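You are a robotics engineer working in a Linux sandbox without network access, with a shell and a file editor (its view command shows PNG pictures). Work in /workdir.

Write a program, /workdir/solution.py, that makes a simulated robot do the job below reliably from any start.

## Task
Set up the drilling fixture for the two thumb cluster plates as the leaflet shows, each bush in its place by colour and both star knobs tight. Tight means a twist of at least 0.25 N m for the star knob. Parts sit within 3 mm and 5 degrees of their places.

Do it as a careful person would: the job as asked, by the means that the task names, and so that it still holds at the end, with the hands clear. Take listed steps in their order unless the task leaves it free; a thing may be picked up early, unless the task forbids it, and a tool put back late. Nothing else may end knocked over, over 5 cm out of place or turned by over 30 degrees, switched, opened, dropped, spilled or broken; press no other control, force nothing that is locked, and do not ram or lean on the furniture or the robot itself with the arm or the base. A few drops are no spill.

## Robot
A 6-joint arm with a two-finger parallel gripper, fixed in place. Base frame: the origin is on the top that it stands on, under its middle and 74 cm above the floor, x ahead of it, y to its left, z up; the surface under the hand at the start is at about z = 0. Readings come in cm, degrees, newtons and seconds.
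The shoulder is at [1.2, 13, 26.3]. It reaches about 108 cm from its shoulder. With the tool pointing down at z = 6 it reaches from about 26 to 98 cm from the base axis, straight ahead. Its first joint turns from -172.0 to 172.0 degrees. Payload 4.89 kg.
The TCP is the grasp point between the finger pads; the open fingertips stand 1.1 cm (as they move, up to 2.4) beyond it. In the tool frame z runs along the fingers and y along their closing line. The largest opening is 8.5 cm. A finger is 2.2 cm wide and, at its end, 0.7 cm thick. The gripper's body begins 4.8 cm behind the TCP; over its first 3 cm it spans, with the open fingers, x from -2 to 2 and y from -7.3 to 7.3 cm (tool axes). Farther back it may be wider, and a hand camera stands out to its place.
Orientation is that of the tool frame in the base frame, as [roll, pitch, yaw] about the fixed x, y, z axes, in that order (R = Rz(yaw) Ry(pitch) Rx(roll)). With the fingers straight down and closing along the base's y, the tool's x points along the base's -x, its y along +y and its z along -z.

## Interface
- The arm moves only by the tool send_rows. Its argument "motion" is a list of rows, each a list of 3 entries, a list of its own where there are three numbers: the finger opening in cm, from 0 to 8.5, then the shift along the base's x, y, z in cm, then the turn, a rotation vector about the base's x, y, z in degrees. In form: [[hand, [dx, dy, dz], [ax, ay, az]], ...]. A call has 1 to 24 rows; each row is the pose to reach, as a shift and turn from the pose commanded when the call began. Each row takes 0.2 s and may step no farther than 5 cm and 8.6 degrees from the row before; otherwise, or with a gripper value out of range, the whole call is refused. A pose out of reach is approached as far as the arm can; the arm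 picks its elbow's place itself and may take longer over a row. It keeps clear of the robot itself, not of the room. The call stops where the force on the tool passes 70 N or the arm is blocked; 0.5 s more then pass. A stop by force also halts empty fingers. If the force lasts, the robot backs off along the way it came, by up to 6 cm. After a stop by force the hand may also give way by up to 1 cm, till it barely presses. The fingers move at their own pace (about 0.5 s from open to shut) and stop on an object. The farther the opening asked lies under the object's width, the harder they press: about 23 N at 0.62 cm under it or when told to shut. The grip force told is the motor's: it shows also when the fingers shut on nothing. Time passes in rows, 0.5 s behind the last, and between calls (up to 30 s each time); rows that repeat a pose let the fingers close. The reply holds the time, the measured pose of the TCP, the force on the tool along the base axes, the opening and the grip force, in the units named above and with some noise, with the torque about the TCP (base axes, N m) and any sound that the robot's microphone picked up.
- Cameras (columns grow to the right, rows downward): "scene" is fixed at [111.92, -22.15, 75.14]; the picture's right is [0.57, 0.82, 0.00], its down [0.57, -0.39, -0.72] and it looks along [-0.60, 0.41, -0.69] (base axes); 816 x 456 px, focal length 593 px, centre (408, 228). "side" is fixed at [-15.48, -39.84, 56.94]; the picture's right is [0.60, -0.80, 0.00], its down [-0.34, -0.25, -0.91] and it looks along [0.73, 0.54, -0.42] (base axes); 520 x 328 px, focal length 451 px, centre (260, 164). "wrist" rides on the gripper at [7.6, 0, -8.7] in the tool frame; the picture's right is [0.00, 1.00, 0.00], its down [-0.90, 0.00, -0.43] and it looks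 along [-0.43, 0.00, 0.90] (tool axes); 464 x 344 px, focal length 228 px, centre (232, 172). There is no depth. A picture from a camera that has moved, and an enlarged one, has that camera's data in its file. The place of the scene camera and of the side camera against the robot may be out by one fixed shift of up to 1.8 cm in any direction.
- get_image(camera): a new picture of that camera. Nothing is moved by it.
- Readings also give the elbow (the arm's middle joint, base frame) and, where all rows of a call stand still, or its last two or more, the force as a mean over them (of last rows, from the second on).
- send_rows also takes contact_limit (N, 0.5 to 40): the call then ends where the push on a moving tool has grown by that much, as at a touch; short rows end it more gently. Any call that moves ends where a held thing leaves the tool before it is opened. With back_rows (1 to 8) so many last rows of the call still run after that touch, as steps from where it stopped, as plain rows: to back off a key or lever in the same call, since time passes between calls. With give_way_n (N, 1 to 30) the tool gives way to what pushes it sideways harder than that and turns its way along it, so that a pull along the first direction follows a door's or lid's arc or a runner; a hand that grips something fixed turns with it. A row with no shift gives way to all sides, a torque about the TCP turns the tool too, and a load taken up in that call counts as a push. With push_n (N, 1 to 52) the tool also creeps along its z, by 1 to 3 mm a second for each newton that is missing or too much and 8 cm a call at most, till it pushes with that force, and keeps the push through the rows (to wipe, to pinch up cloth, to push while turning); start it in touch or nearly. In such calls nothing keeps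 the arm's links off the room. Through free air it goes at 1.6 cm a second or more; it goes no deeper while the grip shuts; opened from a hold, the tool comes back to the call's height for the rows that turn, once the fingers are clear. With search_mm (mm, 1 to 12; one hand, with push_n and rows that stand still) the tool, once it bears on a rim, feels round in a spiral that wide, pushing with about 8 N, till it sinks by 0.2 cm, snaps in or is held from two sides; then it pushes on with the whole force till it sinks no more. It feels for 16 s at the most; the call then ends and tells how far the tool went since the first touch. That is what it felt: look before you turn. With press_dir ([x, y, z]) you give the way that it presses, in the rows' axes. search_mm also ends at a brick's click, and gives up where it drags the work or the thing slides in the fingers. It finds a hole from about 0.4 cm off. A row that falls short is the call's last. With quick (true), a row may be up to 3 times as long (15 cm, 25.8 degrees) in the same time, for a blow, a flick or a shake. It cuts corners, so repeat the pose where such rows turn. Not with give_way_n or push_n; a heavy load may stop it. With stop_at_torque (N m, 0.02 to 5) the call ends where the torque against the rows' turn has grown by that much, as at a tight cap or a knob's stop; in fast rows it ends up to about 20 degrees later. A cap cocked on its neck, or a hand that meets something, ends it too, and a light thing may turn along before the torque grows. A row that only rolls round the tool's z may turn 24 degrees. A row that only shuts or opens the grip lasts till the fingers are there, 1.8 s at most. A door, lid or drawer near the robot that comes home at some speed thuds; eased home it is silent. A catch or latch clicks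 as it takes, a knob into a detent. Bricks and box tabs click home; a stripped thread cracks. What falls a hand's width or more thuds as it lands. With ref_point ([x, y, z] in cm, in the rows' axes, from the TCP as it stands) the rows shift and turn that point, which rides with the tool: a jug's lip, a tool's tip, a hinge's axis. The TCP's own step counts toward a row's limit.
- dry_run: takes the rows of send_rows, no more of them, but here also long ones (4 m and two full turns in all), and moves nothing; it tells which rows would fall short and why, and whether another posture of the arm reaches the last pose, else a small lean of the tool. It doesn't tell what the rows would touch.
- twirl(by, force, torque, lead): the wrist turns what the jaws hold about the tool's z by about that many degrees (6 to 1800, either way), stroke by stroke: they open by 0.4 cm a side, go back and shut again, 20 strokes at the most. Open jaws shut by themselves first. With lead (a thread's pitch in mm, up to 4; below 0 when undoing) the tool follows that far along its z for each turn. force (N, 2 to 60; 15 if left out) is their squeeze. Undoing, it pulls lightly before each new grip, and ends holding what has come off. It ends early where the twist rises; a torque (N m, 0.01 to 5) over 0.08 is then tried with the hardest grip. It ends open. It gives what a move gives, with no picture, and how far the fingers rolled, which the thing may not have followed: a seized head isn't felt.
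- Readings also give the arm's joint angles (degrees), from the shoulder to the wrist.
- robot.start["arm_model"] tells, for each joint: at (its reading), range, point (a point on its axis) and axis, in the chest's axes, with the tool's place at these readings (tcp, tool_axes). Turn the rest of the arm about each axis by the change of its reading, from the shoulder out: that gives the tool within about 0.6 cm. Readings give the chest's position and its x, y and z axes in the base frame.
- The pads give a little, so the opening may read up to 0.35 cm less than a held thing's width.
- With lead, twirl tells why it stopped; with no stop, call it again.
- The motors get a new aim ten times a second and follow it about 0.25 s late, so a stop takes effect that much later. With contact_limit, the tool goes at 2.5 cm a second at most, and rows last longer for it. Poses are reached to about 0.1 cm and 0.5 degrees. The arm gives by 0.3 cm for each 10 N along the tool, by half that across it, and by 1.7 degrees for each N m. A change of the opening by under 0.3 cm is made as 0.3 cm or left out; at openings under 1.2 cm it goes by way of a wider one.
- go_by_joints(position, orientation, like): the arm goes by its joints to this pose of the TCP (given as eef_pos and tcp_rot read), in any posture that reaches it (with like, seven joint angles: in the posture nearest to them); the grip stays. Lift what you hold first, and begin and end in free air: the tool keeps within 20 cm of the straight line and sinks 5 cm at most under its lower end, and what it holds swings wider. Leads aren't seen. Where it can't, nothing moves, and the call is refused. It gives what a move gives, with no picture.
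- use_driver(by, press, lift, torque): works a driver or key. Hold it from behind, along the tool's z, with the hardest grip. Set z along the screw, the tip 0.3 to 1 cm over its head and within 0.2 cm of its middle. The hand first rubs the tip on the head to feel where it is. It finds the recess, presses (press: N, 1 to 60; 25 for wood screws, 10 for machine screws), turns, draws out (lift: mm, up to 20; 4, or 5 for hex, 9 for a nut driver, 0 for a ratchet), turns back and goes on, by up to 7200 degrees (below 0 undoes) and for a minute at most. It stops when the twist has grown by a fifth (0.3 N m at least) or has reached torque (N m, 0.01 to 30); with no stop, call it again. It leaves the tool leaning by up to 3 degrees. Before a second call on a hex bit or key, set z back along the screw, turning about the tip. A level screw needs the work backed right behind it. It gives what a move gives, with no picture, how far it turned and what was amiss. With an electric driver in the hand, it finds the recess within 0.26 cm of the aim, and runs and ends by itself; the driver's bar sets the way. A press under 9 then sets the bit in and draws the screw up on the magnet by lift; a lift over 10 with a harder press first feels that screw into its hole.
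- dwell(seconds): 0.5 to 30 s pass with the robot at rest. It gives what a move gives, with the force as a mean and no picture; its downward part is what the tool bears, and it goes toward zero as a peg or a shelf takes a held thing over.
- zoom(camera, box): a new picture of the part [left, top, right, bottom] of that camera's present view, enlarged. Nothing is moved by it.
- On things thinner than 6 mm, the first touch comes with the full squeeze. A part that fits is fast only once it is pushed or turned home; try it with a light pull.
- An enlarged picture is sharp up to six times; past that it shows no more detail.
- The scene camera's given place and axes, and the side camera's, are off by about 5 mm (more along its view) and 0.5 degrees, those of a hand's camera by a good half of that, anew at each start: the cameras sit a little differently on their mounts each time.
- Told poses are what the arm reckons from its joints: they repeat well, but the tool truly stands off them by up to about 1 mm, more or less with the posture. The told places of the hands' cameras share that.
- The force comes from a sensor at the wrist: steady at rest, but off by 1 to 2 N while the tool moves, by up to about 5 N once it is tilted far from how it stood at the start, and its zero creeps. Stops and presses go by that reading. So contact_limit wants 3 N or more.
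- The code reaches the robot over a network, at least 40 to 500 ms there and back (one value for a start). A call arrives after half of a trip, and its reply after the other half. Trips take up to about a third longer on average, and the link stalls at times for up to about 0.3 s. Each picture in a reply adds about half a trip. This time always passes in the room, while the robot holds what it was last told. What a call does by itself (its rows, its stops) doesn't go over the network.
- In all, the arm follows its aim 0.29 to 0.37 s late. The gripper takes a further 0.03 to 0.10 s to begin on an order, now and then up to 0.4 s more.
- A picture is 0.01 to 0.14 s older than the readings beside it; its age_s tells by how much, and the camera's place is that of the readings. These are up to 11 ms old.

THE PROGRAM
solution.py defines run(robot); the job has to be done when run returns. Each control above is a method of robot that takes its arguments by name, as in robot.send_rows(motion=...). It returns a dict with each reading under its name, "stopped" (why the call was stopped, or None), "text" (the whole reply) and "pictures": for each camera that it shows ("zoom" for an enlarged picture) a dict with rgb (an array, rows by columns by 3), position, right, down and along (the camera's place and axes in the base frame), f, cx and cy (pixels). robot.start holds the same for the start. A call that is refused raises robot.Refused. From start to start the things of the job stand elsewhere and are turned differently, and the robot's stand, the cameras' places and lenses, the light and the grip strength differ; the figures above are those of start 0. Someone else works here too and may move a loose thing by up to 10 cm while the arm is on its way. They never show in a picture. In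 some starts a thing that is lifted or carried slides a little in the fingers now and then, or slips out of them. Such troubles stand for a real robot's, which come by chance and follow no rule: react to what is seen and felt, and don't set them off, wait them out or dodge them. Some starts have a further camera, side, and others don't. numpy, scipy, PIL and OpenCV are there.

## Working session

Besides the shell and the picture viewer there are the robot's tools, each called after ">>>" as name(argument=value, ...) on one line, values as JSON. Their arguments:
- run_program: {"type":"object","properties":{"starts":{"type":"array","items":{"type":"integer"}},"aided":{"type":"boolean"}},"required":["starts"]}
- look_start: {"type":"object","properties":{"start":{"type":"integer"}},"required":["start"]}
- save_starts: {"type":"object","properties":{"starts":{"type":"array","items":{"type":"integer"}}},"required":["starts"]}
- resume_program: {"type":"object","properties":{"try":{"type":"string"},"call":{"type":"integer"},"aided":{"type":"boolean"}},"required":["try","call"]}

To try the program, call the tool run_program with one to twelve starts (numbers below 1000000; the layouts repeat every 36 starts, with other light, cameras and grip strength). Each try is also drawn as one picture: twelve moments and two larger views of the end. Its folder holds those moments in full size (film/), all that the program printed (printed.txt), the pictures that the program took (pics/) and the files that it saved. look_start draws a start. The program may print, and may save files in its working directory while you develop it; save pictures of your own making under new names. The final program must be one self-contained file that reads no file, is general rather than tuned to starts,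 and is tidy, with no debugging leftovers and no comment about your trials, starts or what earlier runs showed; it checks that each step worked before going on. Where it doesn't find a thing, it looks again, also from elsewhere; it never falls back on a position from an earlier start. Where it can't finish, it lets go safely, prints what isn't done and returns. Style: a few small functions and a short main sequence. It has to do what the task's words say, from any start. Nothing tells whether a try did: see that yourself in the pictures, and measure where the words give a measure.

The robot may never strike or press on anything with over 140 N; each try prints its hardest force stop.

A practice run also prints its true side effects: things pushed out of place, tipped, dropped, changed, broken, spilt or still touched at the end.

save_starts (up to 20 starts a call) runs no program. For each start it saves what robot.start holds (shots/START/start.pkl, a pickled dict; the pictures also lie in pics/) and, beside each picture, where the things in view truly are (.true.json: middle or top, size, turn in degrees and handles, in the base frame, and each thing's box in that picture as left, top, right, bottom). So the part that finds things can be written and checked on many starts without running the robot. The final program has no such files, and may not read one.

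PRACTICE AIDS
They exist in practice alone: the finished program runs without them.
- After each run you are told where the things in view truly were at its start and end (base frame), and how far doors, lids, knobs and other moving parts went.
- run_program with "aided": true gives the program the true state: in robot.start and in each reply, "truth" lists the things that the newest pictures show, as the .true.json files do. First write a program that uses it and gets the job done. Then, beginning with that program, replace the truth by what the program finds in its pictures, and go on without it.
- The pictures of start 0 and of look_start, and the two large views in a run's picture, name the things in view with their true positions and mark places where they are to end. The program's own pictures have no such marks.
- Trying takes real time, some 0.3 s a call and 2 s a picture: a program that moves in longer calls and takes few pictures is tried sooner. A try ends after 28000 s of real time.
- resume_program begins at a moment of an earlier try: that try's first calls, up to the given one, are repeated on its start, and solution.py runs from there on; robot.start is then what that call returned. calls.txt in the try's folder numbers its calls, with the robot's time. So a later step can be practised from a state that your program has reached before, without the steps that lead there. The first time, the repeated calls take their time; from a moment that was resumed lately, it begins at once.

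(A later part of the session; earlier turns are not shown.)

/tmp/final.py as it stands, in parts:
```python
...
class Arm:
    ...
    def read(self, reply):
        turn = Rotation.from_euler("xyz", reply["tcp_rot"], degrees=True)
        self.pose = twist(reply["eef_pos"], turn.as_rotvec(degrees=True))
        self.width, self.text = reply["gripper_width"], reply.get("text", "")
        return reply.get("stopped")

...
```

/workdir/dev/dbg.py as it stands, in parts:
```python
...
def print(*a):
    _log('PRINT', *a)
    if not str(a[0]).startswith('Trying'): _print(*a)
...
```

```bash
cd /workdir; cat dev/p6_plan.py; cat dev/p9_main.py
```

```text
# ---------------------------------------------------------------- planning

HAND_BOXES = np.array([[(-3.9, 0, -16.0), (3.9, 3.9, -8.5)],          # body
                       [(-5.5, 0, -12.2), (-3.0, 1.9, -7.3)],         # its connector
                       [(3.0, 0, -13.5), (9.9, 2.4, -8.0)],           # camera
                       [(-5.0, 0, -31.0), (5.0, 5.0, -16.0)]])        # wrist
GAPS = (0.6, 0.3)                       # between a pad and the part as the hand comes and goes
MOST_SLANT = 50.0                       # of the tool, from straight down
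LIFT = 2.0
SAG = 0.2                               # the slope that a carried part may take without harm
PUSH_OPENING = 3.7


def hand_boxes(opening):
    return np.vstack([finger_boxes(opening), HAND_BOXES])


def clearance(pose, boxes, points, upward=1.0):
    """The least gap from boxes, mirrored in y, to the points and the bench. Gaps along the
    boxes' z count `upward` times."""
    middles, halves = boxes.mean(1), np.ptp(boxes, axis=1) / 2
    lowest = pose[2, 3] + middles @ (pose[2, 0], -abs(pose[2, 1]), pose[2, 2]) - halves @ abs(pose[2, :3])
    x, y, z = apply(inv(pose), points).T[:, None]
    (mx, my, mz), (hx, hy, hz) = middles.T[..., None], halves.T[..., None]
    gaps = np.maximum(np.maximum(abs(x - mx) - hx, abs(abs(y) - my) - hy), (abs(z - mz) - hz) * upward)
    return min(lowest.min() * upward, gaps.min(initial=9.0))


def near(points, pose, radius):
    return points[length(points[:, :2] - pose[:2, 3]) < radius + 0.8 * points[:, 2]]


def is_allowed(tool, spare=0.5):
    """Whether the robot will go there: it keeps its open hand off its own body."""
    return in_reach(tool, spare) and clearance(
        raised(tool, 9), hand_boxes(MAX_OPENING), near(ROBOT_BODY, tool, 9) + (0, 0, 9)) > spare


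class Grasp:
    """A pose of the tool in a part's frame, and how poor a hold it gives."""

    def __init__(self, kind, side, lean, slide, depth):
        (spin, self.width, half), (bottom, top) = side, kind.flank
        tips = frame(yaw=spin) @ frame(slide, 0, (bottom + top) / 2, 0, lean) @ DOWN @ frame(z=depth)
        self.style, self.tool = (side, lean, slide), tips @ frame(z=-tip_reach(self.width))
        along = np.clip(slide + np.linspace(-0.9, 0.9, 7), -half, half)
        flank = np.array(np.meshgrid(along, 0, np.linspace(bottom, top, 14))).reshape(3, -1).T
        x, _, z = apply(inv(tips) @ frame(yaw=spin), flank).T
        self.hold = np.mean((abs(x) < 1.0) & (z < 0))
        self.cost = 0.7 * abs(slide) + 5 * (1 - self.hold) + 0.5 * abs(depth)
        # A thin part is let go this far over its seat, for the fingertips stand out below it.
        lowest = apply(tips, [(-1.1, 0, 0), (1.1, 0, 0)])[:, 2].min()
        self.drop = max(0.0, 0.15 - lowest) if not kind.rests else 0.0


@cache
def grasps(kind):
    leans = range(-180, 180, 6) if kind.rests else range(-48, 49, 6)
    depths = np.arange(np.ptp(kind.flank) / 2 + 0.02, -1.0 if kind.rests else -0.4, -0.12)
    slides = range(-5, 6) if kind.radius > 5 else np.linspace(-0.9, 0.9, 5)
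    slides = (-2, -1.2, -0.6, 0, 0.6, 1.2, 2) if kind is STRAP else slides
    options = [Grasp(kind, *choice) for choice in product(kind.sides, leans, slides, depths)]
    return [grasp for grasp in options if grasp.hold > 0.33]


def turned(pose, order):
    """All the poses that are the same as this one by an order of symmetry (0: round)."""
    return np.array([pose @ frame(yaw=yaw) for yaw in range(0, 360, 360 // order if order else 15)])


def awkwardness(poses, grasp):
    """For each pose of a part: the cost of a slanting tool, of pads that are not level with each
    other, and of a camera that hangs low."""
    ahead, aside, along, height = (poses[:, 2] @ grasp.tool).T
    slant = np.degrees(np.arccos(np.clip(-along, -1, 1)))
    cost = slant / 30 + 8 * abs(aside) + 0.3 * np.maximum(0, 8 - (height + 9.9 * ahead - 8 * along))
    return np.where((slant < MOST_SLANT) & (abs(aside) < 0.55), cost, np.inf)


class Access:
    """How the hand gets at a part that has this pose: the tool's pose and the fingers' opening."""

    def __init__(self, pose, grasp, points, least_cost):
        self.pose, self.tool, self.cost = pose, pose @ grasp.tool, np.inf
        self.style, self.width = grasp.style, grasp.width
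        if is_allowed(self.tool) and is_allowed(raised(self.tool, LIFT)) and in_reach(raised(self.tool, 8)):
            shut = clearance(self.tool, finger_boxes(grasp.width), points, 2.5)
            for gap in GAPS if shut > 0.2 else ():
                opening = grasp.width + 2 * gap
                room = min(shut, clearance(self.tool, hand_boxes(opening), points, 2.5))
                cost = least_cost + 6 * max(0.0, 0.55 - room) + 2 * (GAPS[0] - gap)
                if room > 0.2 and cost < self.cost:
                    self.cost, self.opening = cost, opening


def best_access(poses, grasp, points):
    costs, best = awkwardness(poses, grasp), None
    for i in np.flatnonzero(costs < 9):
        costs[i] += abs(posture(poses[i] @ grasp.tool)[2]) / 300
    for i in np.argsort(costs):
        if costs[i] >= (best.cost if best else 9):
            break
        access = Access(poses[i], grasp, points, costs[i])
        best = access if access.cost < (best.cost if best else np.inf) else best
    return best


def ways(points, part, goals, choice, ceiling):
    """Yields (grasp, access to take the part, access to leave it at a goal), the best first."""
    origins = turned(part.pose, part.kind.order)
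    here, there = near(points, part.pose, 11), near(points, goals[0], 11)
    queue = [(grasp.cost + awkwardness(origins, grasp).min() + awkwardness(goals, grasp).min(), i, (grasp,))
             for i, grasp in enumerate(choice)]
    heapq.heapify(queue)
    while queue and queue[0][0] < ceiling:
        _, i, (grasp, *accesses) = heapq.heappop(queue)
        if accesses:
            yield grasp, *accesses
            continue
        take = best_access(origins, grasp, here)
        leave = take and best_access(raised(goals, grasp.drop), grasp, there)
        if leave:
            heapq.heappush(queue, (grasp.cost + take.cost + leave.cost, i, (grasp, take, leave)))


class Load:
    """A part in the hand: its pose in the tool's frame, and how it was taken."""

    def __init__(self, kind, pose, take):
        self.kind, self.pose, self.take = kind, pose, take


def plan(arm, bench, part, goals, height, straight=False, ceiling=13.0):
    """The best way to take a part and bring it down from this height to one of the goals,
    that the arm can follow: (access to take it, access to leave it), or None."""
    choice = [grasp for grasp in grasps(part.kind) if grasp.style[1] == 0 or not straight]
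    points, tried = bench.obstacles(without=part), set(bench.failed_grasps)
    for grasp, take, leave in ways(points, part, goals, choice, ceiling):
        if grasp.style not in tried:
            tried.add(grasp.style)
            load, lifted = Load(part.kind, inv(grasp.tool), take), raised(take.tool, LIFT)
            come = next(routes(bench.obstacles(), arm.pose, hover(take.tool, part), take.opening), None)
            carry = come and next(routes(points, lifted, raised(leave.tool, height), take.width, load), None)
            if carry and arm.can_follow(*come, take.tool, lifted, *carry, leave.tool):
                return take, leave
        if len(tried - bench.failed_grasps) > 15:
            break
    return None


def hover(tool, part, margin=1.0):
    """The tool's pose, drawn up along its pads till the fingertips are clear of the part."""
    up = unit(np.array([0, 0, 1]) - tool[2, 1] * tool[:3, 1])
    return frame(*up * (min(part.span, 2 * part.kind.height + 1) + margin)) @ tool


def routes(points, start, goal, opening, load=None):
    """Yields lists of poses that lead up, across and down to the goal, clear of these points."""
    boxes = hand_boxes(opening)

    def room(tool, sag=0.0):
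        close = near(points, tool, 16)
        gap = clearance(tool, boxes, close) if is_allowed(tool, 0.2) else -9.0
        if load is None:
            return gap
        low = (-load.kind.half[0], 0, -sag * load.kind.radius)
        box = np.array([[low, (*load.kind.half, load.kind.height)]])
        return min(gap, clearance(tool @ load.pose, box, close))

    def is_clear(poses, margin, sag=0.0):
        return all(room(tool, sag) > margin for tool in rows_through(poses, 1.5, 9.0))

    @cache
    def ascent(from_goal, inward, rise):
        tool = goal if from_goal else start
        top = at_height(tool, max(start[2, 3], goal[2, 3]) + rise)
        poses = [tool, drawn_in(tool, inward), drawn_in(top, inward)]
        return poses if is_clear(poses, min(1.0, room(tool) - 0.15)) else None
    options = product((0, 1.5, 3, 5, 8, 12, 18, 26), (0, 4, 10, 20), (0, 10, 20))
    for rise, leave, come in sorted(options, key=lambda o: o[0] + (o[1] + o[2]) / 3):
        down = ascent(True, come, rise)
        up = down and ascent(False, leave, rise)
        if up and is_clear([up[-1], down[-1]], 1.0, SAG):
            poses = up + down[::-1]
            yield [b for a, b in zip(poses, poses[1:]) if not is_same(a, b)] or [goal]


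def drawn_in(tool, distance):
    """The same pose, this much nearer to the middle of the arm's reach, or more if need be."""
    way = (tool[:3, 3] - SHOULDER) * (1, 1, 0)
    way = unit(way) * 55 - way
    poses = [frame(*(unit(way) * min(d, length(way)))) @ tool for d in range(distance, 40, 2)]
    return next((pose for pose in poses if is_allowed(pose)), tool)


def free_spots(bench, part, others):
    """Places on the bare bench, within easy reach, where a part can be set down."""
    bare = cv2.distanceTransform((bench.map.classes["bench"] > 0.5).astype(np.uint8), cv2.DIST_L2, 5)
    spots = bench.map.points(np.argwhere(bare > 4 * bench.map.scale)[::7, ::-1]) * (1, 1, 0)
    outward = (spots - SHOULDER)[:, :2]
    spots = spots[(abs(length(outward) - 56) < 18) & (bearing(outward.T) > POST_HEADING + 18)]
    gaps = others.query(spots[:, :2])[0]
    cost = length(spots - part.middle) + length(spots - bench.fixture[:3, 3]) + 20 * np.maximum(0, 11 - gaps)
    cost[gaps < part.kind.half[1] + 2] = np.inf
    for _ in range(4):
        if cost.min(initial=np.inf) < np.inf:
            spot = spots[cost.argmin()]
            cost[length(spots - spot) < 8] = np.inf
            yield spot


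def waysides(bench, part, goals):
    """Yields sets of poses in which a part could be set down so that it is better to take."""
    kind, points = part.kind, bench.obstacles(without=part)
    others = cKDTree(points[:, :2])
    plain = [grasp for grasp in grasps(kind) if grasp.style[1:] == (0, 0)]

    def is_handy(pose):
        return (others.query(apply(pose, kind.skin)[:, :2])[0].min() > 1.0 and
                (kind.order != 1 or next(ways(points, Part(kind, pose), goals, plain, 7.0), None)))
    rests = [(0, 0)] + [rest for rest in kind.rests if rest[0] < min(100, tilt_of(part.pose) + 10)]
    spots = [part.middle] if kind.order == 1 and part.middle[2] < 0.8 else []
    for spot, rest in product(spots + list(free_spots(bench, part, others)), rests[::-1] if kind is PIN else rests):
        for fall in (0, 0.7) if rest[0] == 90 or kind is STRAP else (0,):
            poses = [pose for pose in (stance(kind, spot, fall, yaw, rest) for yaw in range(0, 360, 15))
                     if all(is_handy(frame(*spot, turn) @ frame(*-spot) @ pose) for turn in (-6, 6))]
            if poses:
                yield np.array(poses)


def pushes(bench, plate):
    """Yields the tool's first and last pose for sliding a plate to the slot of its stand that is
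    farther from the robot, with the corners of the leaning fingertips in two of its key holes."""
    slot = max(bench.slots, key=lambda pose: apart(pose, frame(*SHOULDER)))
    along, aside, _ = apply(inv(plate.pose), slot[:3, 3])
    is_free = not any(covers(part, slot[:3, 3]) for part in bench.loose if part is not plate)
    ahead = plate.pose @ frame(*np.mean(KEY_HOLES[1::2], axis=0), -0.15, 90 * np.sign(aside))
    points = bench.obstacles(without=plate)
    for share, lean, turn in product((1, 0.8, 0.6), (42, 48, 36, 54), (0, 180)):
        tips = ahead @ frame(pitch=lean) @ frame(-1.1, yaw=turn) @ DOWN
        first = tips @ frame(z=-tip_reach(PUSH_OPENING))
        last = frame(*ahead[:3, 0] * abs(aside) * share) @ first
        if is_free and 2 < abs(aside) < 11 and abs(along) < 2 and all(
                is_allowed(tool) and clearance(tool, hand_boxes(PUSH_OPENING), points) > 0.3
                for tool in (hover(first, plate), first, last)):
            yield first, last


# ---------------------------------------------------------------- the job

def prepare(arm):
    """Finds and measures everything on the bench."""
    camera = Camera(arm)
    bench = Bench(camera, find_fixture(arm, camera))
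    overview = survey(arm, bench)
    take_stock(bench, overview)
    calibrate(arm, bench, overview)
    bench.easel, bench.slots = None, []
    take_stock(bench, overview)
    return bench


def do_step(arm, bench, kind, goal, entry):
    for _ in range(10):
        try:
            done = bring(arm, bench, kind, goal, entry)
        except Impasse:
            raise
        except Trouble as trouble:
            print(f"Trying again: {trouble}.")
            free_hand(arm, bench)
            done = False
        if done or is_seen_at(bench, goal):
            bench.stray, bench.failed_grasps = None, set()
            bench.fitted.append(Part(kind, goal))
            return
    raise Trouble(f"the {kind.name} could not be fitted")


def run(robot):
    arm = Arm(robot)
    steps = [(kind, frame(x, y, z), entry) for kind, places, z, entry in LEAFLET for x, y in places]
    try:
        bench = prepare(arm)
        while steps:
            kind, place, entry = steps[0]
            do_step(arm, bench, kind, bench.fixture @ place, entry)
            steps.pop(0)
    except Trouble as trouble:
        print(f"Stopped: {trouble}. Not fitted: {', '.join(kind.name for kind, _, _ in steps)}.")
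    arm.glide(at_height(arm.pose, max(arm.pose[2, 3], 24)), 4.8)
```

```bash
cd /workdir; cat dev/p7_do.py; cat dev/drop.py; cat dev/dbg.py
```

```text
# ---------------------------------------------------------------- looking

SAFE_HEIGHT = 38.0


def go_to(arm, bench, goal):
    """Goes to a pose, round whatever is in the way; False if there is no such way."""
    for path in islice(routes(bench.obstacles(), arm.pose, goal, arm.width, arm.load), 4):
        if arm.can_follow(*path):
            for pose in path:
                arm.move(pose, 4.8 if arm.load is None else 3.5)
            return True
    return False


def travel(arm, bench, goal):
    if not go_to(arm, bench, goal):
        raise Trouble("there is no clear way")


def withdraw(arm, bench):
    """Takes the hand up to a pose high in front of the fixture."""
    travel(arm, bench, drawn_in(bench.fixture @ frame(0, -8, SAFE_HEIGHT - 6) @ DOWN, 0))


def viewpoints(arm, point, distance, yaw=None):
    """Poses in reach from which the camera looks down at a point, the steepest first."""
    outward = bearing(point - SHOULDER) if yaw is None else yaw
    for lean, turn in product((8, 0, 18, -8, -16, 28, -24, -32, -40), (0, -40, 40, -90, 90)):
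        tool = viewpoint(point, distance, outward + turn, lean)
        if in_reach(tool, 1.5) and arm.can_follow(tool):
            yield tool


def look_from_high(arm, point, distance, yaw=None):
    """Goes over everything to a view of this point, and takes pictures."""
    for tool in viewpoints(arm, point, distance, yaw):
        tool = at_height(tool, max(tool[2, 3], SAFE_HEIGHT - 6))
        if in_reach(tool, 0.5):
            arm.move(tool)
            return True
    return False


def find_fixture(arm, camera):
    """Looks for the base where the scene camera is aimed, and then all round there."""
    scene = arm.robot.start["pictures"]["scene"]
    along = np.array(scene["along"])
    aim = scene["position"] - along * scene["position"][2] / along[2]
    around = frame(*aim, bearing(aim - SHOULDER))
    arm.move(at_height(arm.pose, SAFE_HEIGHT))
    arm.move(frame(*(apply(around, (-8, 0, SAFE_HEIGHT)) - arm.pose[:3, 3]) * 0.6) @ arm.pose)
    pictures = []
    for offset in [(0, 0, 0), (-22, 0, 0), (12, 0, 0), (-10, -22, 0), (-10, 15, 0)]:
        if look_from_high(arm, apply(around, offset), 52):
            pictures += camera.wide()
            camera.bench = bench_colour(pictures)
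            view = TopView(pictures, camera.bench, raised(around, BASE_TOP), (110, 110), 3)
            for _, spot, _ in sightings(view, BASE, 0.72):
                pose, share = fit(BASE, at_height(spot, 0), pictures, (1, 1, 0.5, 0, 0, 5), 1.0)
                if share > 0.45:
                    ahead = pose[:3, 0] @ (pose[:3, 3] - SHOULDER) > 0
                    return at_height(pose, 0) @ frame(yaw=0 if ahead else 180)
    raise Trouble("the fixture's base was not found")


def survey(arm, bench, shift=0.0):
    """Looks over the whole work area, and notes the easel and the loose parts."""
    camera, pictures = bench.camera, []
    arm.grip(MAX_OPENING)
    if bench.easel is not None:
        withdraw(arm, bench)
    for x, y in ((-24, 0), (2, 0), (27, 0), (37, 26), (35, -26), (10, -30), (-24, -26)):
        if y == 0 or not any(p.shows(apply(bench.fixture, (x, y, 0))) for p in pictures):
            aim = apply(bench.fixture, (min(x, 27) + shift / 3, 0.65 * y + shift, 0))
            if look_from_high(arm, aim, 45, bearing(bench.fixture[:, 0])):
                pictures += camera.wide()
    return pictures


def take_stock(bench, pictures):
    colour = bench.camera.bench = bench_colour(pictures)
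    bench.map = TopView(pictures, colour, bench.fixture, (90, 76), 3)
    if bench.easel is None:
        bench.easel = find_easel(bench.map)
    if bench.easel is None:
        raise Trouble("the leaflet was not found")
    bench.update(TopView(pictures, colour, raised(bench.fixture, VIEW_HEIGHT), (90, 76), 5))


def calibrate(arm, bench, overview):
    """Measures the base's pose and the error of the camera's mount, from three sides."""
    camera, pictures, seen = bench.camera, [], []
    corners = BASE.hull[::25]
    for x, yaw, lean in ((7, 60, 5), (0, -10, 15), (-7, -80, 5)):
        point = apply(bench.fixture, (x, 0, BASE_TOP))
        tool = viewpoint(point, 26, bearing(bench.fixture[:, 0]) + yaw, lean)
        travel(arm, bench, tool)
        pair = camera.wide()
        pose, _ = fit(BASE, bench.fixture, pair, (1, 1, 0.5, 0, 0, 5), 1.2)
        pose, share = fit(BASE, pose, pair, (1, 1, 0.5, 0, 0, 5), 0.6)
        pictures += pair
        seen += [(pair[0].told, apply(pair[0].to_camera @ pose, corners))] if share > 0.5 else []

    def misses(x):
        points = apply(bench.fixture @ frame(x[0], x[1], 0, x[2]), corners)
        return np.concatenate([x[3:]] + [(apply(inv(told @ twist(x[3:6], x[6:])), points) - there).ravel()
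                                         for told, there in seen])
    x = least_squares(misses, np.zeros(9)).x
    pose, pictures = bench.fixture @ frame(x[0], x[1], 0, x[2]), pictures + overview
    for picture in pictures:
        picture.correct(twist(x[3:6], x[6:]))
    for span in (0.25, 0.12):
        pose, share = fit(BASE, pose, pictures, (1, 1, 0, 0, 0, 3), span, (0.3, 0.3, 0.4, 0.3, 0.3, 0.3))
    if share < 0.6:
        raise Trouble("the fixture's base could not be measured")
    bench.fixture, camera.error = pose, inv(pictures[0].told) @ pictures[0].camera


def has_room(bench, tool):
    return is_allowed(tool, 1.5) and clearance(tool, hand_boxes(MAX_OPENING), bench.obstacles()) > 2


def look_near(arm, bench, point):
    """Looks down at a point from nearby, and returns the loose parts around it."""
    for tool in viewpoints(arm, point, 30):
        if has_room(bench, tool) and go_to(arm, bench, tool):
            centre = frame(point[0], point[1], VIEW_HEIGHT)
            return bench.update(TopView([bench.camera.ahead()], bench.camera.bench, centre, (36, 36), 6))
    return []


def look_around(arm, bench, point):
    """Pictures of a point's surroundings from three sides."""
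    outward, pictures = bearing(point - SHOULDER), []
    tools = [viewpoint(point, 28, outward + turn, lean)
             for turn, lean in product(range(-90, 91, 30), (-32, -22, -12, 8, 26))]
    tools = [tool for tool in tools if has_room(bench, tool)]

    def merit(tool):
        eye = (tool @ CAMERA_MOUNT)[:3, 3]
        spread = min([length(eye - picture.eye) for picture in pictures] + [15])
        return spread - abs(length((eye - point)[:2]) - 9) / 2 - length(turn_of(tool @ inv(arm.pose))) / 60
    while tools and len(pictures) < 3:
        if go_to(arm, bench, tools.pop(int(np.argmax([merit(tool) for tool in tools])))):
            pictures.append(bench.camera.ahead())
    return pictures


def hunt(arm, bench, kind, point):
    """Searches round a point for a part that may lie anyhow and on anything; it is the stray then."""
    point = np.array([point[0], point[1], 2.0])
    arm.grip(MAX_OPENING)
    pictures = look_around(arm, bench, point)
    bench.stray = bench.search(kind, point, pictures) if len(pictures) > 1 else None
    return bench.stray


def known_parts(arm, bench, kind):
    """Yields the known loose parts of a kind, each one just seen from nearby."""
    known = [part.middle for part in bench.loose if part.kind is kind]
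    for point in sorted(known, key=lambda p: length(p - bench.fixture[:3, 3])):
        found = [part for part in look_near(arm, bench, point) if part.kind is kind]
        part = min(found, key=lambda part: length(part.middle - point), default=None)
        if part is not None and part.share < 0.65:
            bench.forget(part)
            part = hunt(arm, bench, kind, part.middle)
        if part is not None:
            yield part


def locate(arm, bench, kind):
    """Yields parts of a kind: the stray first, then those known, then what a new search finds."""
    if bench.stray is not None and hunt(arm, bench, kind, bench.stray.middle):
        yield bench.stray
    yield from known_parts(arm, bench, kind)
    for shift in (0.0, -9.0, 6.0):
        take_stock(bench, survey(arm, bench, shift))
        yield from known_parts(arm, bench, kind)
        spots = list(apply(bench.fixture, [(-8, 0, 0), (8, 0, 0), (26, 0, 0)])) if shift < 0 else []
        for spot in bench.odd_spots(kind)[:3] + spots:
            if hunt(arm, bench, kind, spot):
                yield bench.stray


# ---------------------------------------------------------------- handling

def lower(arm, tool, force, step=0.3):
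    """Goes down to a pose or till it touches; returns the height that is still missing."""
    arm.glide(tool, step, contact_limit=force)
    return arm.pose[2, 3] - tool[2, 3]


def is_holding(arm):
    return arm.load is not None and abs(arm.width - arm.load.take.width + 0.1) < 0.4


def check_hold(arm):
    if not is_holding(arm):
        raise Trouble(f"the {arm.load.kind.name} is not in the hand")


def take_hold(arm, bench, part, take):
    kind = part.kind
    arm.opening = min(MAX_OPENING, take.opening + 2.0)
    travel(arm, bench, hover(take.tool, part))
    may_turn = kind.order > 0 or 10 < tilt_of(part.pose) < 170
    pose, share = fit(kind, take.pose, [bench.camera.close_up(kind, take.pose)],
                      (1, 1, 0, 0, 0, 10 * may_turn), 0.5)
    if share < (0.45 if apart(pose, take.pose) < 0.25 else 0.68):
        raise Trouble(f"the {kind.name} is no longer where it was")
    bench.forget(part)
    bench.stray = Part(kind, pose)
    tool = pose @ inv(take.pose) @ take.tool
    arm.opening = take.opening
    arm.move(hover(tool, part, 0.7))
    if lower(arm, tool, 6, 0.45) > 0.15:
        bench.failed_grasps.add(take.style)
        raise Trouble(f"the fingers met something beside the {kind.name}")
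    arm.grip(0.0)
    arm.load, bench.stray = Load(kind, inv(arm.pose) @ pose, take), None
    check_hold(arm)


def lift(arm):
    arm.move(raised(arm.pose, LIFT), 0.7)
    check_hold(arm)


def look_in_hand(arm, bench):
    """Measures how the part sits in the hand now."""
    load, kind = arm.load, arm.load.kind
    check_hold(arm)
    picture = bench.camera.close_up(kind, arm.pose @ load.pose)
    guess = picture.tool @ load.pose
    pose, share = fit(kind, guess, [picture], (0.3, 0.3, 0, 0, 0, 3 * bool(kind.order)), 0.3)
    slid, slid_share = fit(kind, guess, [picture], FREE, 0.8)
    if slid_share > share + (0.25 if share > 0.55 else 0.1):
        pose, share = slid, slid_share
    if share > 0.45:
        load.pose = inv(picture.tool) @ pose


def line_up(arm, bench, goal, entry):
    """Holds the part just over its pin or hole; returns the tool's pose for its seat."""
    look_in_hand(arm, bench)
    tool = goal @ inv(arm.load.pose)
    for _ in range(2):
        arm.move(raised(tool, entry + 0.5 - goal[2, 3]))
    return tool


def seat(arm, bench, goal, entry):
    """Lowers the held part over its pin or into its hole."""
    for _ in range(3):
        tool = line_up(arm, bench, goal, entry)
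        if lower(arm, raised(tool, -0.1), 8) > 0.35 and is_holding(arm):
            arm.send([arm.pose] * 3, push_n=10, search_mm=4, press_dir=[0, 0, -1])
        check_hold(arm)
        if arm.pose[2, 3] - tool[2, 3] < np.clip((entry - goal[2, 3]) / 2, 0.25, 0.8):
            return
        arm.move(at_height(arm.pose, tool[2, 3] + entry + 0.8 - goal[2, 3]), 0.7)
    raise Trouble(f"the {arm.load.kind.name} does not go into its place")


def start_thread(arm, bench, goal, entry):
    """Sets the held knob on its stud and turns it, till a light pull shows that it has caught."""
    for search in ({}, {"search_mm": 3}, {"search_mm": 5}):
        lower(arm, line_up(arm, bench, goal, entry), 5, 0.2)
        arm.send([arm.pose] * 3, push_n=8, **search)
        check_hold(arm)
        arm.send([arm.pose @ frame(yaw=turn) for turn in (20, 40, 60, 60)], push_n=6)
        screwed = arm.pose
        arm.move(raised(screwed, 0.15))
        arm.glide(raised(screwed, 0.8), 0.2, contact_limit=5)
        if arm.pose[2, 3] < screwed[2, 3] + 0.3:
            return
    raise Trouble("the star knob does not catch on its thread")


def tighten(arm, goal):
    """Screws the knob that is held on its stud down till it is tight, or else takes it off."""
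    check_hold(arm)
    seated = (goal @ inv(arm.load.pose))[2, 3]
    for _ in range(9):
        arm.twirl(1800, KNOB_TORQUE)
        tight = "torque asked for" in arm.text
        if tight and arm.pose[2, 3] < seated + 0.5:
            return
        if tight or arm.width < 1 or arm.pose[2, 3] < seated - 0.8:
            break
    for _ in range(4):
        if not is_holding(arm):
            arm.twirl(-1800, 2 * KNOB_TORQUE)
    raise Trouble("the star knob does not run down to its seat")


def let_go(arm, bench, opening):
    """Opens the fingers and draws them clear. What they held is the stray then."""
    if arm.load is not None:
        bench.stray, arm.load = Part(arm.load.kind, arm.pose @ arm.load.pose), None
    arm.grip(opening)
    arm.glide(raised(arm.pose, 4.0), 1.5)


def set_down(arm, bench, access):
    tool = access.pose @ inv(arm.load.pose)
    travel(arm, bench, raised(tool, LIFT))
    lower(arm, raised(tool, -0.1), 4)
    let_go(arm, bench, access.opening)


def free_hand(arm, bench):
    """After a trouble: a part that is still held goes back to where it was taken."""
    try:
        if is_holding(arm):
            return set_down(arm, bench, arm.load.take)
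    except Trouble:
        if is_holding(arm):
            lower(arm, at_height(arm.pose, 0), 4)
    return let_go(arm, bench, max(arm.width, 1.0) + 0.6)


def slide_along_stand(arm, bench, plate):
    """Slides a plate along its stand, away from where the hand has no room to take it."""
    for first, last in pushes(bench, plate):
        arm.grip(PUSH_OPENING)
        if arm.can_follow(raised(last, 8), hover(first, plate), first, last) and go_to(arm, bench, hover(first, plate)):
            bench.forget(plate)
            bench.stray = plate
            if lower(arm, first, 6) > 0.15 or arm.glide(last, 0.5, contact_limit=10):
                raise Trouble("the plate does not slide")
            bench.stray = Part(PLATE, last @ inv(first) @ plate.pose)
            arm.move(hover(last, plate, 2.0), 1.0)
            return True
    return False


def make_handy(arm, bench, part, goals):
    """Brings a part to where, or into the way in which, it can be taken for fitting."""
    if part.kind is PLATE and len(bench.slots) == 2 and slide_along_stand(arm, bench, part):
        return True
    for places in waysides(bench, part, goals):
        way = plan(arm, bench, part, places, LIFT)
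        if way is not None:
            take_hold(arm, bench, part, way[0])
            lift(arm)
            set_down(arm, bench, way[1])
            return True
    return False


def carry_out(arm, bench, part, way, entry):
    """Takes a part and fits it; True if that has shown it to be in its place."""
    take, leave = way
    on_stud = part.kind is KNOB and is_at(part.pose, leave.pose, 1.5)
    take_hold(arm, bench, part, take)
    if not on_stud:
        lift(arm)
        travel(arm, bench, at_height(leave.pose, entry + 1.2) @ inv(arm.load.pose))
    if part.kind is not KNOB:
        seat(arm, bench, leave.pose, entry)
    else:
        if not on_stud:
            start_thread(arm, bench, leave.pose, entry)
        tighten(arm, leave.pose)
    let_go(arm, bench, leave.opening)
    return part.kind is KNOB


def bring(arm, bench, kind, goal, entry):
    """Brings a part of this kind to its place, or at least to where it is better to take.
    True if it is known to be in its place."""
    goals, height = turned(goal, 0 if kind is KNOB else kind.order), entry + 1.2 - goal[2, 3]
    for part in locate(arm, bench, kind):
        if kind is not KNOB and any(is_at(part.pose, pose, 0.3) for pose in goals):
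            return True
        way = plan(arm, bench, part, goals, height, kind is KNOB, {PIN: 13.0, PLATE: 7.0}.get(kind, 8.0))
        if way is None and make_handy(arm, bench, part, goals):
            return False
        way = way or plan(arm, bench, part, goals, height, kind is KNOB)
        if way is not None:
            return carry_out(arm, bench, part, way, entry)
    raise Impasse(f"no {kind.name} was found that can be taken")


def is_at(pose, goal, height):
    return (apart(pose, goal) < 0.45 and abs(pose[2, 3] - goal[2, 3]) < height and tilt_of(pose) < 8
            and (length(turn_of(pose @ inv(goal))) < 20 or height > 1))


def is_seen_at(bench, goal):
    """Whether the part that has just left the hand is seen in its place."""
    part = bench.stray
    if part is None or part.kind is KNOB or apart(part.pose, goal) > 0.8:
        return False
    pose, share = fit(part.kind, goal, [bench.camera.close_up(part.kind, goal)])
    return share > (0.72 if part.kind is PLATE else 0.5) and apart(pose, goal) < 0.45

# forced drops, for testing the recovery
import time as _t2
_R = np.random.default_rng(int(_t2.time() * 1000) % 100000)
_lift = lift
def lift(arm):
    _S['drops'] = _S.get('drops', 0)
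    _S['doom'] = int(_R.integers(3, 26)) if _R.random() < (0.55 if _S['drops'] < 1 else 0.2) else None
    _lift(arm)
_send = Arm.send
def _snd(arm, rows, **o):
    d = _S.get('doom')
    if arm.load is None or d is None or o: return _send(arm, rows, **o)
    if d >= len(rows):
        _S['doom'] = d - len(rows); return _send(arm, rows)
    _S['doom'] = None; _S['drops'] += 1
    m = arm.motion(rows[:d + 1] + rows[d:d + 1] * 6)
    for r in m[max(0, d - 1):d + 3]: r[0] = min(8.5, arm.load.take.width + 1.5)
    arm.read(arm.robot.send_rows(motion=m))
    _log('  DROP', arm.load.kind.name, _fx(arm.pose @ arm.load.pose))
    return 'the held thing left the tool'
Arm.send = _snd
_step = do_step
def do_step(arm, bench, kind, goal, entry):
    _S['drops'] = 0
    try: _step(arm, bench, kind, goal, entry)
    except Trouble as t: print('FAILED', t); bench.stray = None

def tighten(arm, goal):
    check_hold(arm); arm.read(arm.robot.twirl(by=400, force=20, torque=KNOB_TORQUE, lead=PITCH_MM))


# ================================================================ DEV ONLY
import pickle as _pk, time as _tm, traceback as _tb
np.set_printoptions(precision=2, suppress=True, linewidth=200)
_T0 = _tm.time(); _L = []; _T = []; _F = []; _S = {}
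def _log(*a):
    _L.append("%6.1f c%-4d " % (_S.get('t', 0), _S.get('n', 0)) + " ".join(str(x) for x in a))
def _fx(p):
    b = _S.get('bench')
    return (inv(b.fixture) @ p)[:3, 3] if b else p[:3, 3]
class _Robot:
    def __init__(s, r): s._r = r; s.start = r.start; s.Refused = r.Refused
    def __getattr__(s, name):
        f = getattr(s._r, name)
        def g(**k):
            if _tm.time() - _T0 > _S.get('wall', 4200) or _S.get('t', 0) > _S.get('sim', 2400): raise RuntimeError('dev guard')
            rep = f(**k); _S['n'] = _S.get('n', 0) + 1
            if 'time_s' in rep: _S['t'] = rep['time_s']
            if 'truth' in rep and name == 'zoom': _S['truth'] = rep['truth']; _T.append((_S['n'], rep['truth']))
            extra = {a: b for a, b in k.items() if a not in ('motion', 'camera', 'box')}
            if name == 'dry_run':
                if 'fall short' in rep['text']: _S['dry'] = _S.get('dry', 0) + 1; _S['drytext'] = rep['text']; _S.get('verbose') and _log('    DRY', rep['text'][:600].replace('\n', ' '), np.round([[*m[1], *m[2]] for m in k['motion']], 0).tolist())
            elif name != 'zoom' and (rep.get('stopped') or name != 'send_rows' or 'search_mm' in k or 'push_n' in k or 'out of reach' in rep['text'] or 'sound' in rep['text'] or 'heard' in rep['text']):
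                t = rep['text']; _log('   ', name, extra, '|', t[t.find('chest axes') + 64:][:230].replace('\n', ' '), _fx(frame(*rep['eef_pos'])), np.array(rep['wrist_force']), 'w', rep['gripper_width'], [(a, b) for a, b in rep.items() if 'sound' in a or 'hear' in a])
            return rep
        return g
def _wrap(name, after):
    f = globals()[name]
    def g(*a, **k):
        t = _tm.process_time()
        r = f(*a, **k); after(r, a, _tm.process_time() - t); return r
    globals()[name] = g
import sys as _sys
def _fit(r, a, dt):
    who = _sys._getframe(2).f_code.co_name
    if who == '<genexpr>': who = _sys._getframe(3).f_code.co_name
    if who in ('identify', '<listcomp>', 'find_rack', 'refine'): return
    d = r[0] @ inv(a[1]); m = apply(a[1], a[0].middle)
    _log('    fit', who, a[0].name, 'share %.2f' % r[1], 'd', apply(d, m) - m, 'rot', turn_of(d))
    _F.append(dict(who=who, n=_S['n'], kind=a[0].name, guess=a[1], pose=r[0], share=r[1],
                   pics=[dict(jpg=cv2.imencode('.png', p.rgb.astype(np.uint8))[1], focal=p.focal, centre=p.centre, told=p.told, camera=p.camera, opening=p.opening) for p in a[2][:1]]))
_wrap('fit', _fit)
_wrap('plan', lambda r, a, dt: _log('  plan', a[2].kind.name, _fx(a[2].pose), 'tilt %.0f' % tilt_of(a[2].pose), 'to', _fx(a[3][0]), '%.0f' % tilt_of(a[3][0]), 'cpu %.1f dry %d' % (dt, _S.pop('dry', 0)), None if r is None else 'slant %.0f/%.0f tool %s take %.1f/%.2f leave %.1f/%.2f' % (tilt_of(r[0].tool @ DOWN), tilt_of(r[1].tool @ DOWN), (inv(r[0].pose) @ r[0].tool)[:3, 3], r[0].cost, r[0].opening, r[1].cost, r[1].opening)))
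_wrap('go_to', lambda r, a, dt: (not r or dt > 3) and _log('    go_to', r, _fx(a[2]), 'cpu %.1f' % dt, _S.get('drytext', '')[:150]))
_wrap('slide_along_stand', lambda r, a, dt: _log('  slide', r))
_H = []
def _pic(p): return dict(jpg=cv2.imencode('.png', p.rgb.astype(np.uint8))[1], focal=p.focal, centre=p.centre, told=p.told, camera=p.camera, opening=p.opening)
_search = Bench.search
def _srch(b, kind, point, pictures):
    t = _tm.process_time(); r = _search(b, kind, point, pictures)
    tr = [x for x in _S.get('truth', []) if x['name'].split()[-1] == kind.name.split()[-1]]
    _log('  HUNT', kind.name, 'at', _fx(frame(*point)), 'cpu %.0f' % (_tm.process_time() - t), None if r is None else ('mid', r.middle, 'fx', _fx(frame(*r.middle)), 'tilt %.0f share %.2f' % (tilt_of(r.pose), r.share)), 'truth', [(x['centre'], x['tilt']) for x in tr])
    _H.append(dict(n=_S['n'], kind=kind.name, point=point, pics=[_pic(p) for p in pictures], colour=b.camera.bench, fixture=b.fixture, easel=b.easel, rack=b.rack, slots=list(b.slots),
                   loose=[(p.kind.name, p.pose) for p in b.loose], fitted=[(p.kind.name, p.pose) for p in b.fitted], truth=tr, found=r and r.pose))
    return r
Bench.search = _srch
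_wrap('lower', lambda r, a, dt: _log('    lower missing %.2f' % r, 'w %.2f' % a[0].width))
_wrap('look_near', lambda r, a, dt: _log('  near', [(p.kind.name, _fx(p.pose).round(1).tolist(), round(float(p.share), 2)) for p in r]))
_wrap('take_stock', lambda r, a, dt: (_S.update(bench=a[0]), _log('stock', len(a[0].loose), [(p.kind.name, _fx(p.pose).round(1).tolist()) for p in a[0].loose], 'easel', _fx(a[0].easel))))
_wrap('calibrate', lambda r, a, dt: _log('cal', a[1].fixture[:3, 3], bearing(a[1].fixture[:, 0]).round(2), a[1].camera.error[:3, 3], turn_of(a[1].camera.error)))
_wrap('do_step', lambda r, a, dt: _log('DONE', a[2].name))
_print = print
def print(*a):
    _log('PRINT', *a)
    if not str(a[0]).startswith('Trying'): _print(*a)
_run = run
def run(robot):
    try:
        _run(_Robot(robot))
    except Exception:
        _log(_tb.format_exc()); _print(_tb.format_exc()[-900:])
    finally:
        open('log.txt', 'w').write("\n".join(_L) + "\n")
        b = _S.get('bench')
        _pk.dump(dict(truth=_T, fits=_F, hunts=_H, fixture=b.fixture if b else None), open('fits.pkl', 'wb'))
        import resource
        _print('t=%.0f retries=%d hunts=%d rss=%dMB' % (_S.get('t', 0), sum('Trying' in l for l in _L), len(_H), resource.getrusage(resource.RUSAGE_SELF).ru_maxrss / 1024))
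```

```bash
cd /workdir; cat dev/p[0-9]_*.py > /tmp/final.py; awk 'length>100{print FILENAME":"FNR": "length}' dev/p[0-9]_*.py | wc -l; awk 'length>108{print FILENAME":"FNR": "length": "$0}' dev/p[0-9]_*.py; python3 -m pyflakes /tmp/final.py 2>&1 | head
python3 - <<'E'
import ast,re
src=open('/tmp/final.py').read()
t=ast.parse(src)
names=[]
for n in ast.walk(t):
    if isinstance(n,(ast.FunctionDef,ast.ClassDef)): names.append(n.name)
for n in t.body:
    if isinstance(n,ast.Assign):
        for tg in n.targets:
            names+= [x.id for x in ast.walk(tg) if isinstance(x,ast.Name)]
for n in ast.walk(t):
    if isinstance(n,ast.Attribute) and isinstance(n.ctx,ast.Store): names.append(n.attr)
for n in set(names):
    c=len(re.findall(r'\b'+n+r'\b',src))
    if c<2: print('unused',n)
E
```

```text
40
dev/p4_see.py:214: 111:         x, y, z = np.moveaxis((picture.to_camera @ moves)[:, :3] @ np.c_[points, np.ones(len(points))].T, 1, 0)
dev/p4_see.py:254: 120:     spread = np.array([0.25, 0.25, 0.4, 14 * may_tilt, 14 * may_tilt, 8]) * np.repeat([1 + 1.5 * long, 1 - long / 3], 3)
dev/p5_bench.py:142: 113:         np.maximum.at(heights, tuple(np.round((known[:, :2] - point[:2]) / 0.3).astype(int).T + 64), known[:, 2])
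dev/p5_bench.py:171: 114:         areas = stats[:, cv2.CC_STAT_AREA] / self.map.scale ** 2 / (kind.half[0] * max(kind.half[1], kind.height))
dev/p5_bench.py:173: 116:         return [spot for spot in spots if self.in_work_area(spot, self.map.picture_at(spot) or self.map.pictures[0])
dev/p6_plan.py:145: 109:             carry = come and next(routes(points, lifted, raised(leave.tool, height), take.width, load), None)
dev/p6_plan.py:205: 109:     cost = length(spots - part.middle) + length(spots - bench.fixture[:3, 3]) + 20 * np.maximum(0, 11 - gaps)
dev/p6_plan.py:225: 116:     for spot, rest in product(spots + list(free_spots(bench, part, others)), rests[::-1] if kind is PIN else rests):
dev/p7_do.py:330: 120:         if arm.can_follow(raised(last, 8), hover(first, plate), first, last) and go_to(arm, bench, hover(first, plate)):
python3.13: No module named pyflakes
```

```bash
cd /workdir; cp -r dev /tmp/dev_backup_0535; awk 'length>100{print FILENAME":"FNR": "$0}' dev/p[0-9]_*.py
```

```text
dev/p1_arm.py:117:     return heading > POST_HEADING and 15.3 < stretch < UPPER_ARM + FOREARM - spare and abs(roll) < 170
dev/p2_pic.py:48:         return sample(self.rgb, self.pixels(points).reshape(-1, points.shape[-2], 2)).reshape(points.shape)
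dev/p2_pic.py:148:         return bool(((cells > 0) & (cells < self.size - 1)).all() and sample(self.seen, cells[None]).all())
dev/p3_parts.py:66:         self.core = np.array([(0.75 * x, 0.75 * y, (bottom + top) / 2) for outline, bottom, top in solids
dev/p4_see.py:95:     return unit(picture.pixels(points + 0.01 * tangents) - picture.pixels(points))[:, ::-1] * [1, -1]
dev/p4_see.py:99:     """The level shift, span at most, that lays most of the part's edges on those in the pictures."""
dev/p4_see.py:110:             contrast = length(sample(picture.smooth, pixels + side) - sample(picture.smooth, pixels - side))
dev/p4_see.py:190:         slopes = np.array([length(dx * np.cos(a) + dy * np.sin(a)) for a in np.arange(8) * np.pi / 8])
dev/p4_see.py:213:         layers = np.r_[np.round(bearing(normals.T) / 22.5).astype(int) % 8, [8] * len(self.kind.core)]
dev/p4_see.py:214:         x, y, z = np.moveaxis((picture.to_camera @ moves)[:, :3] @ np.c_[points, np.ones(len(points))].T, 1, 0)
dev/p4_see.py:248:     return length(apply(a, kind.middle) - apply(b, kind.middle)) < 0.5 + kind.radius / 4 and turn < 22
dev/p4_see.py:254:     spread = np.array([0.25, 0.25, 0.4, 14 * may_tilt, 14 * may_tilt, 8]) * np.repeat([1 + 1.5 * long, 1 - long / 3], 3)
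dev/p4_see.py:259:         pose, spread = moves_about(middle, best.mean(0)[None])[0] @ pose, 0.3 * spread + 0.7 * best.std(0)
dev/p5_bench.py:47:         parts = [p for p in self.loose + self.fitted + [self.stray] if p is not None and p is not without]
dev/p5_bench.py:131:             if on_stand and len(self.slots) < 2 and all(apart(part.pose, s) > 7 for s in self.slots):
dev/p5_bench.py:142:         np.maximum.at(heights, tuple(np.round((known[:, :2] - point[:2]) / 0.3).astype(int).T + 64), known[:, 2])
dev/p5_bench.py:144:         levels = [cv2.dilate(heights, np.ones((size, size)))[cells] for size in (2, int(kind.radius / 0.2))]
dev/p5_bench.py:151:         middles = [p.middle for p in self.loose + self.fitted if abs(p.kind.radius / kind.radius - 1) < 0.2]
dev/p5_bench.py:161:         results = [refine(kind, pose, evidence, may_tilt) for pose in poses for may_tilt in (False, True)]
dev/p5_bench.py:171:         areas = stats[:, cv2.CC_STAT_AREA] / self.map.scale ** 2 / (kind.half[0] * max(kind.half[1], kind.height))
dev/p5_bench.py:173:         return [spot for spot in spots if self.in_work_area(spot, self.map.picture_at(spot) or self.map.pictures[0])
dev/p6_plan.py:24:     lowest = pose[2, 3] + middles @ (pose[2, 0], -abs(pose[2, 1]), pose[2, 2]) - halves @ abs(pose[2, :3])
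dev/p6_plan.py:27:     gaps = np.maximum(np.maximum(abs(x - mx) - hx, abs(abs(y) - my) - hy), (abs(z - mz) - hz) * upward)
dev/p6_plan.py:46:         tips = frame(yaw=spin) @ frame(slide, 0, (bottom + top) / 2, 0, lean) @ DOWN @ frame(z=depth)
dev/p6_plan.py:88:         if is_allowed(self.tool) and is_allowed(raised(self.tool, LIFT)) and in_reach(raised(self.tool, 8)):
dev/p6_plan.py:114:     queue = [(grasp.cost + awkwardness(origins, grasp).min() + awkwardness(goals, grasp).min(), i, (grasp,))
dev/p6_plan.py:144:             come = next(routes(bench.obstacles(), arm.pose, hover(take.tool, part), take.opening), None)
dev/p6_plan.py:145:             carry = come and next(routes(points, lifted, raised(leave.tool, height), take.width, load), None)
dev/p6_plan.py:200:     bare = cv2.distanceTransform((bench.map.classes["bench"] > 0.5).astype(np.uint8), cv2.DIST_L2, 5)
dev/p6_plan.py:205:     cost = length(spots - part.middle) + length(spots - bench.fixture[:3, 3]) + 20 * np.maximum(0, 11 - gaps)
dev/p6_plan.py:225:     for spot, rest in product(spots + list(free_spots(bench, part, others)), rests[::-1] if kind is PIN else rests):
dev/p6_plan.py:227:             poses = [pose for pose in (stance(kind, spot, fall, yaw, rest) for yaw in range(0, 360, 15))
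dev/p6_plan.py:228:                      if all(is_handy(frame(*spot, turn) @ frame(*-spot) @ pose) for turn in (-6, 6))]
dev/p7_do.py:109:         return np.concatenate([x[3:]] + [(apply(inv(told @ twist(x[3:6], x[6:])), points) - there).ravel()
dev/p7_do.py:116:         pose, share = fit(BASE, pose, pictures, (1, 1, 0, 0, 0, 3), span, (0.3, 0.3, 0.4, 0.3, 0.3, 0.3))
dev/p7_do.py:131:             return bench.update(TopView([bench.camera.ahead()], bench.camera.bench, centre, (36, 36), 6))
dev/p7_do.py:145:         return spread - abs(length((eye - point)[:2]) - 9) / 2 - length(turn_of(tool @ inv(arm.pose))) / 60
dev/p7_do.py:153:     """Searches round a point for a part that may lie anyhow and on anything; it is the stray then."""
dev/p7_do.py:330:         if arm.can_follow(raised(last, 8), hover(first, plate), first, last) and go_to(arm, bench, hover(first, plate)):
dev/p7_do.py:380:         way = plan(arm, bench, part, goals, height, kind is KNOB, {PIN: 13.0, PLATE: 7.0}.get(kind, 8.0))
```

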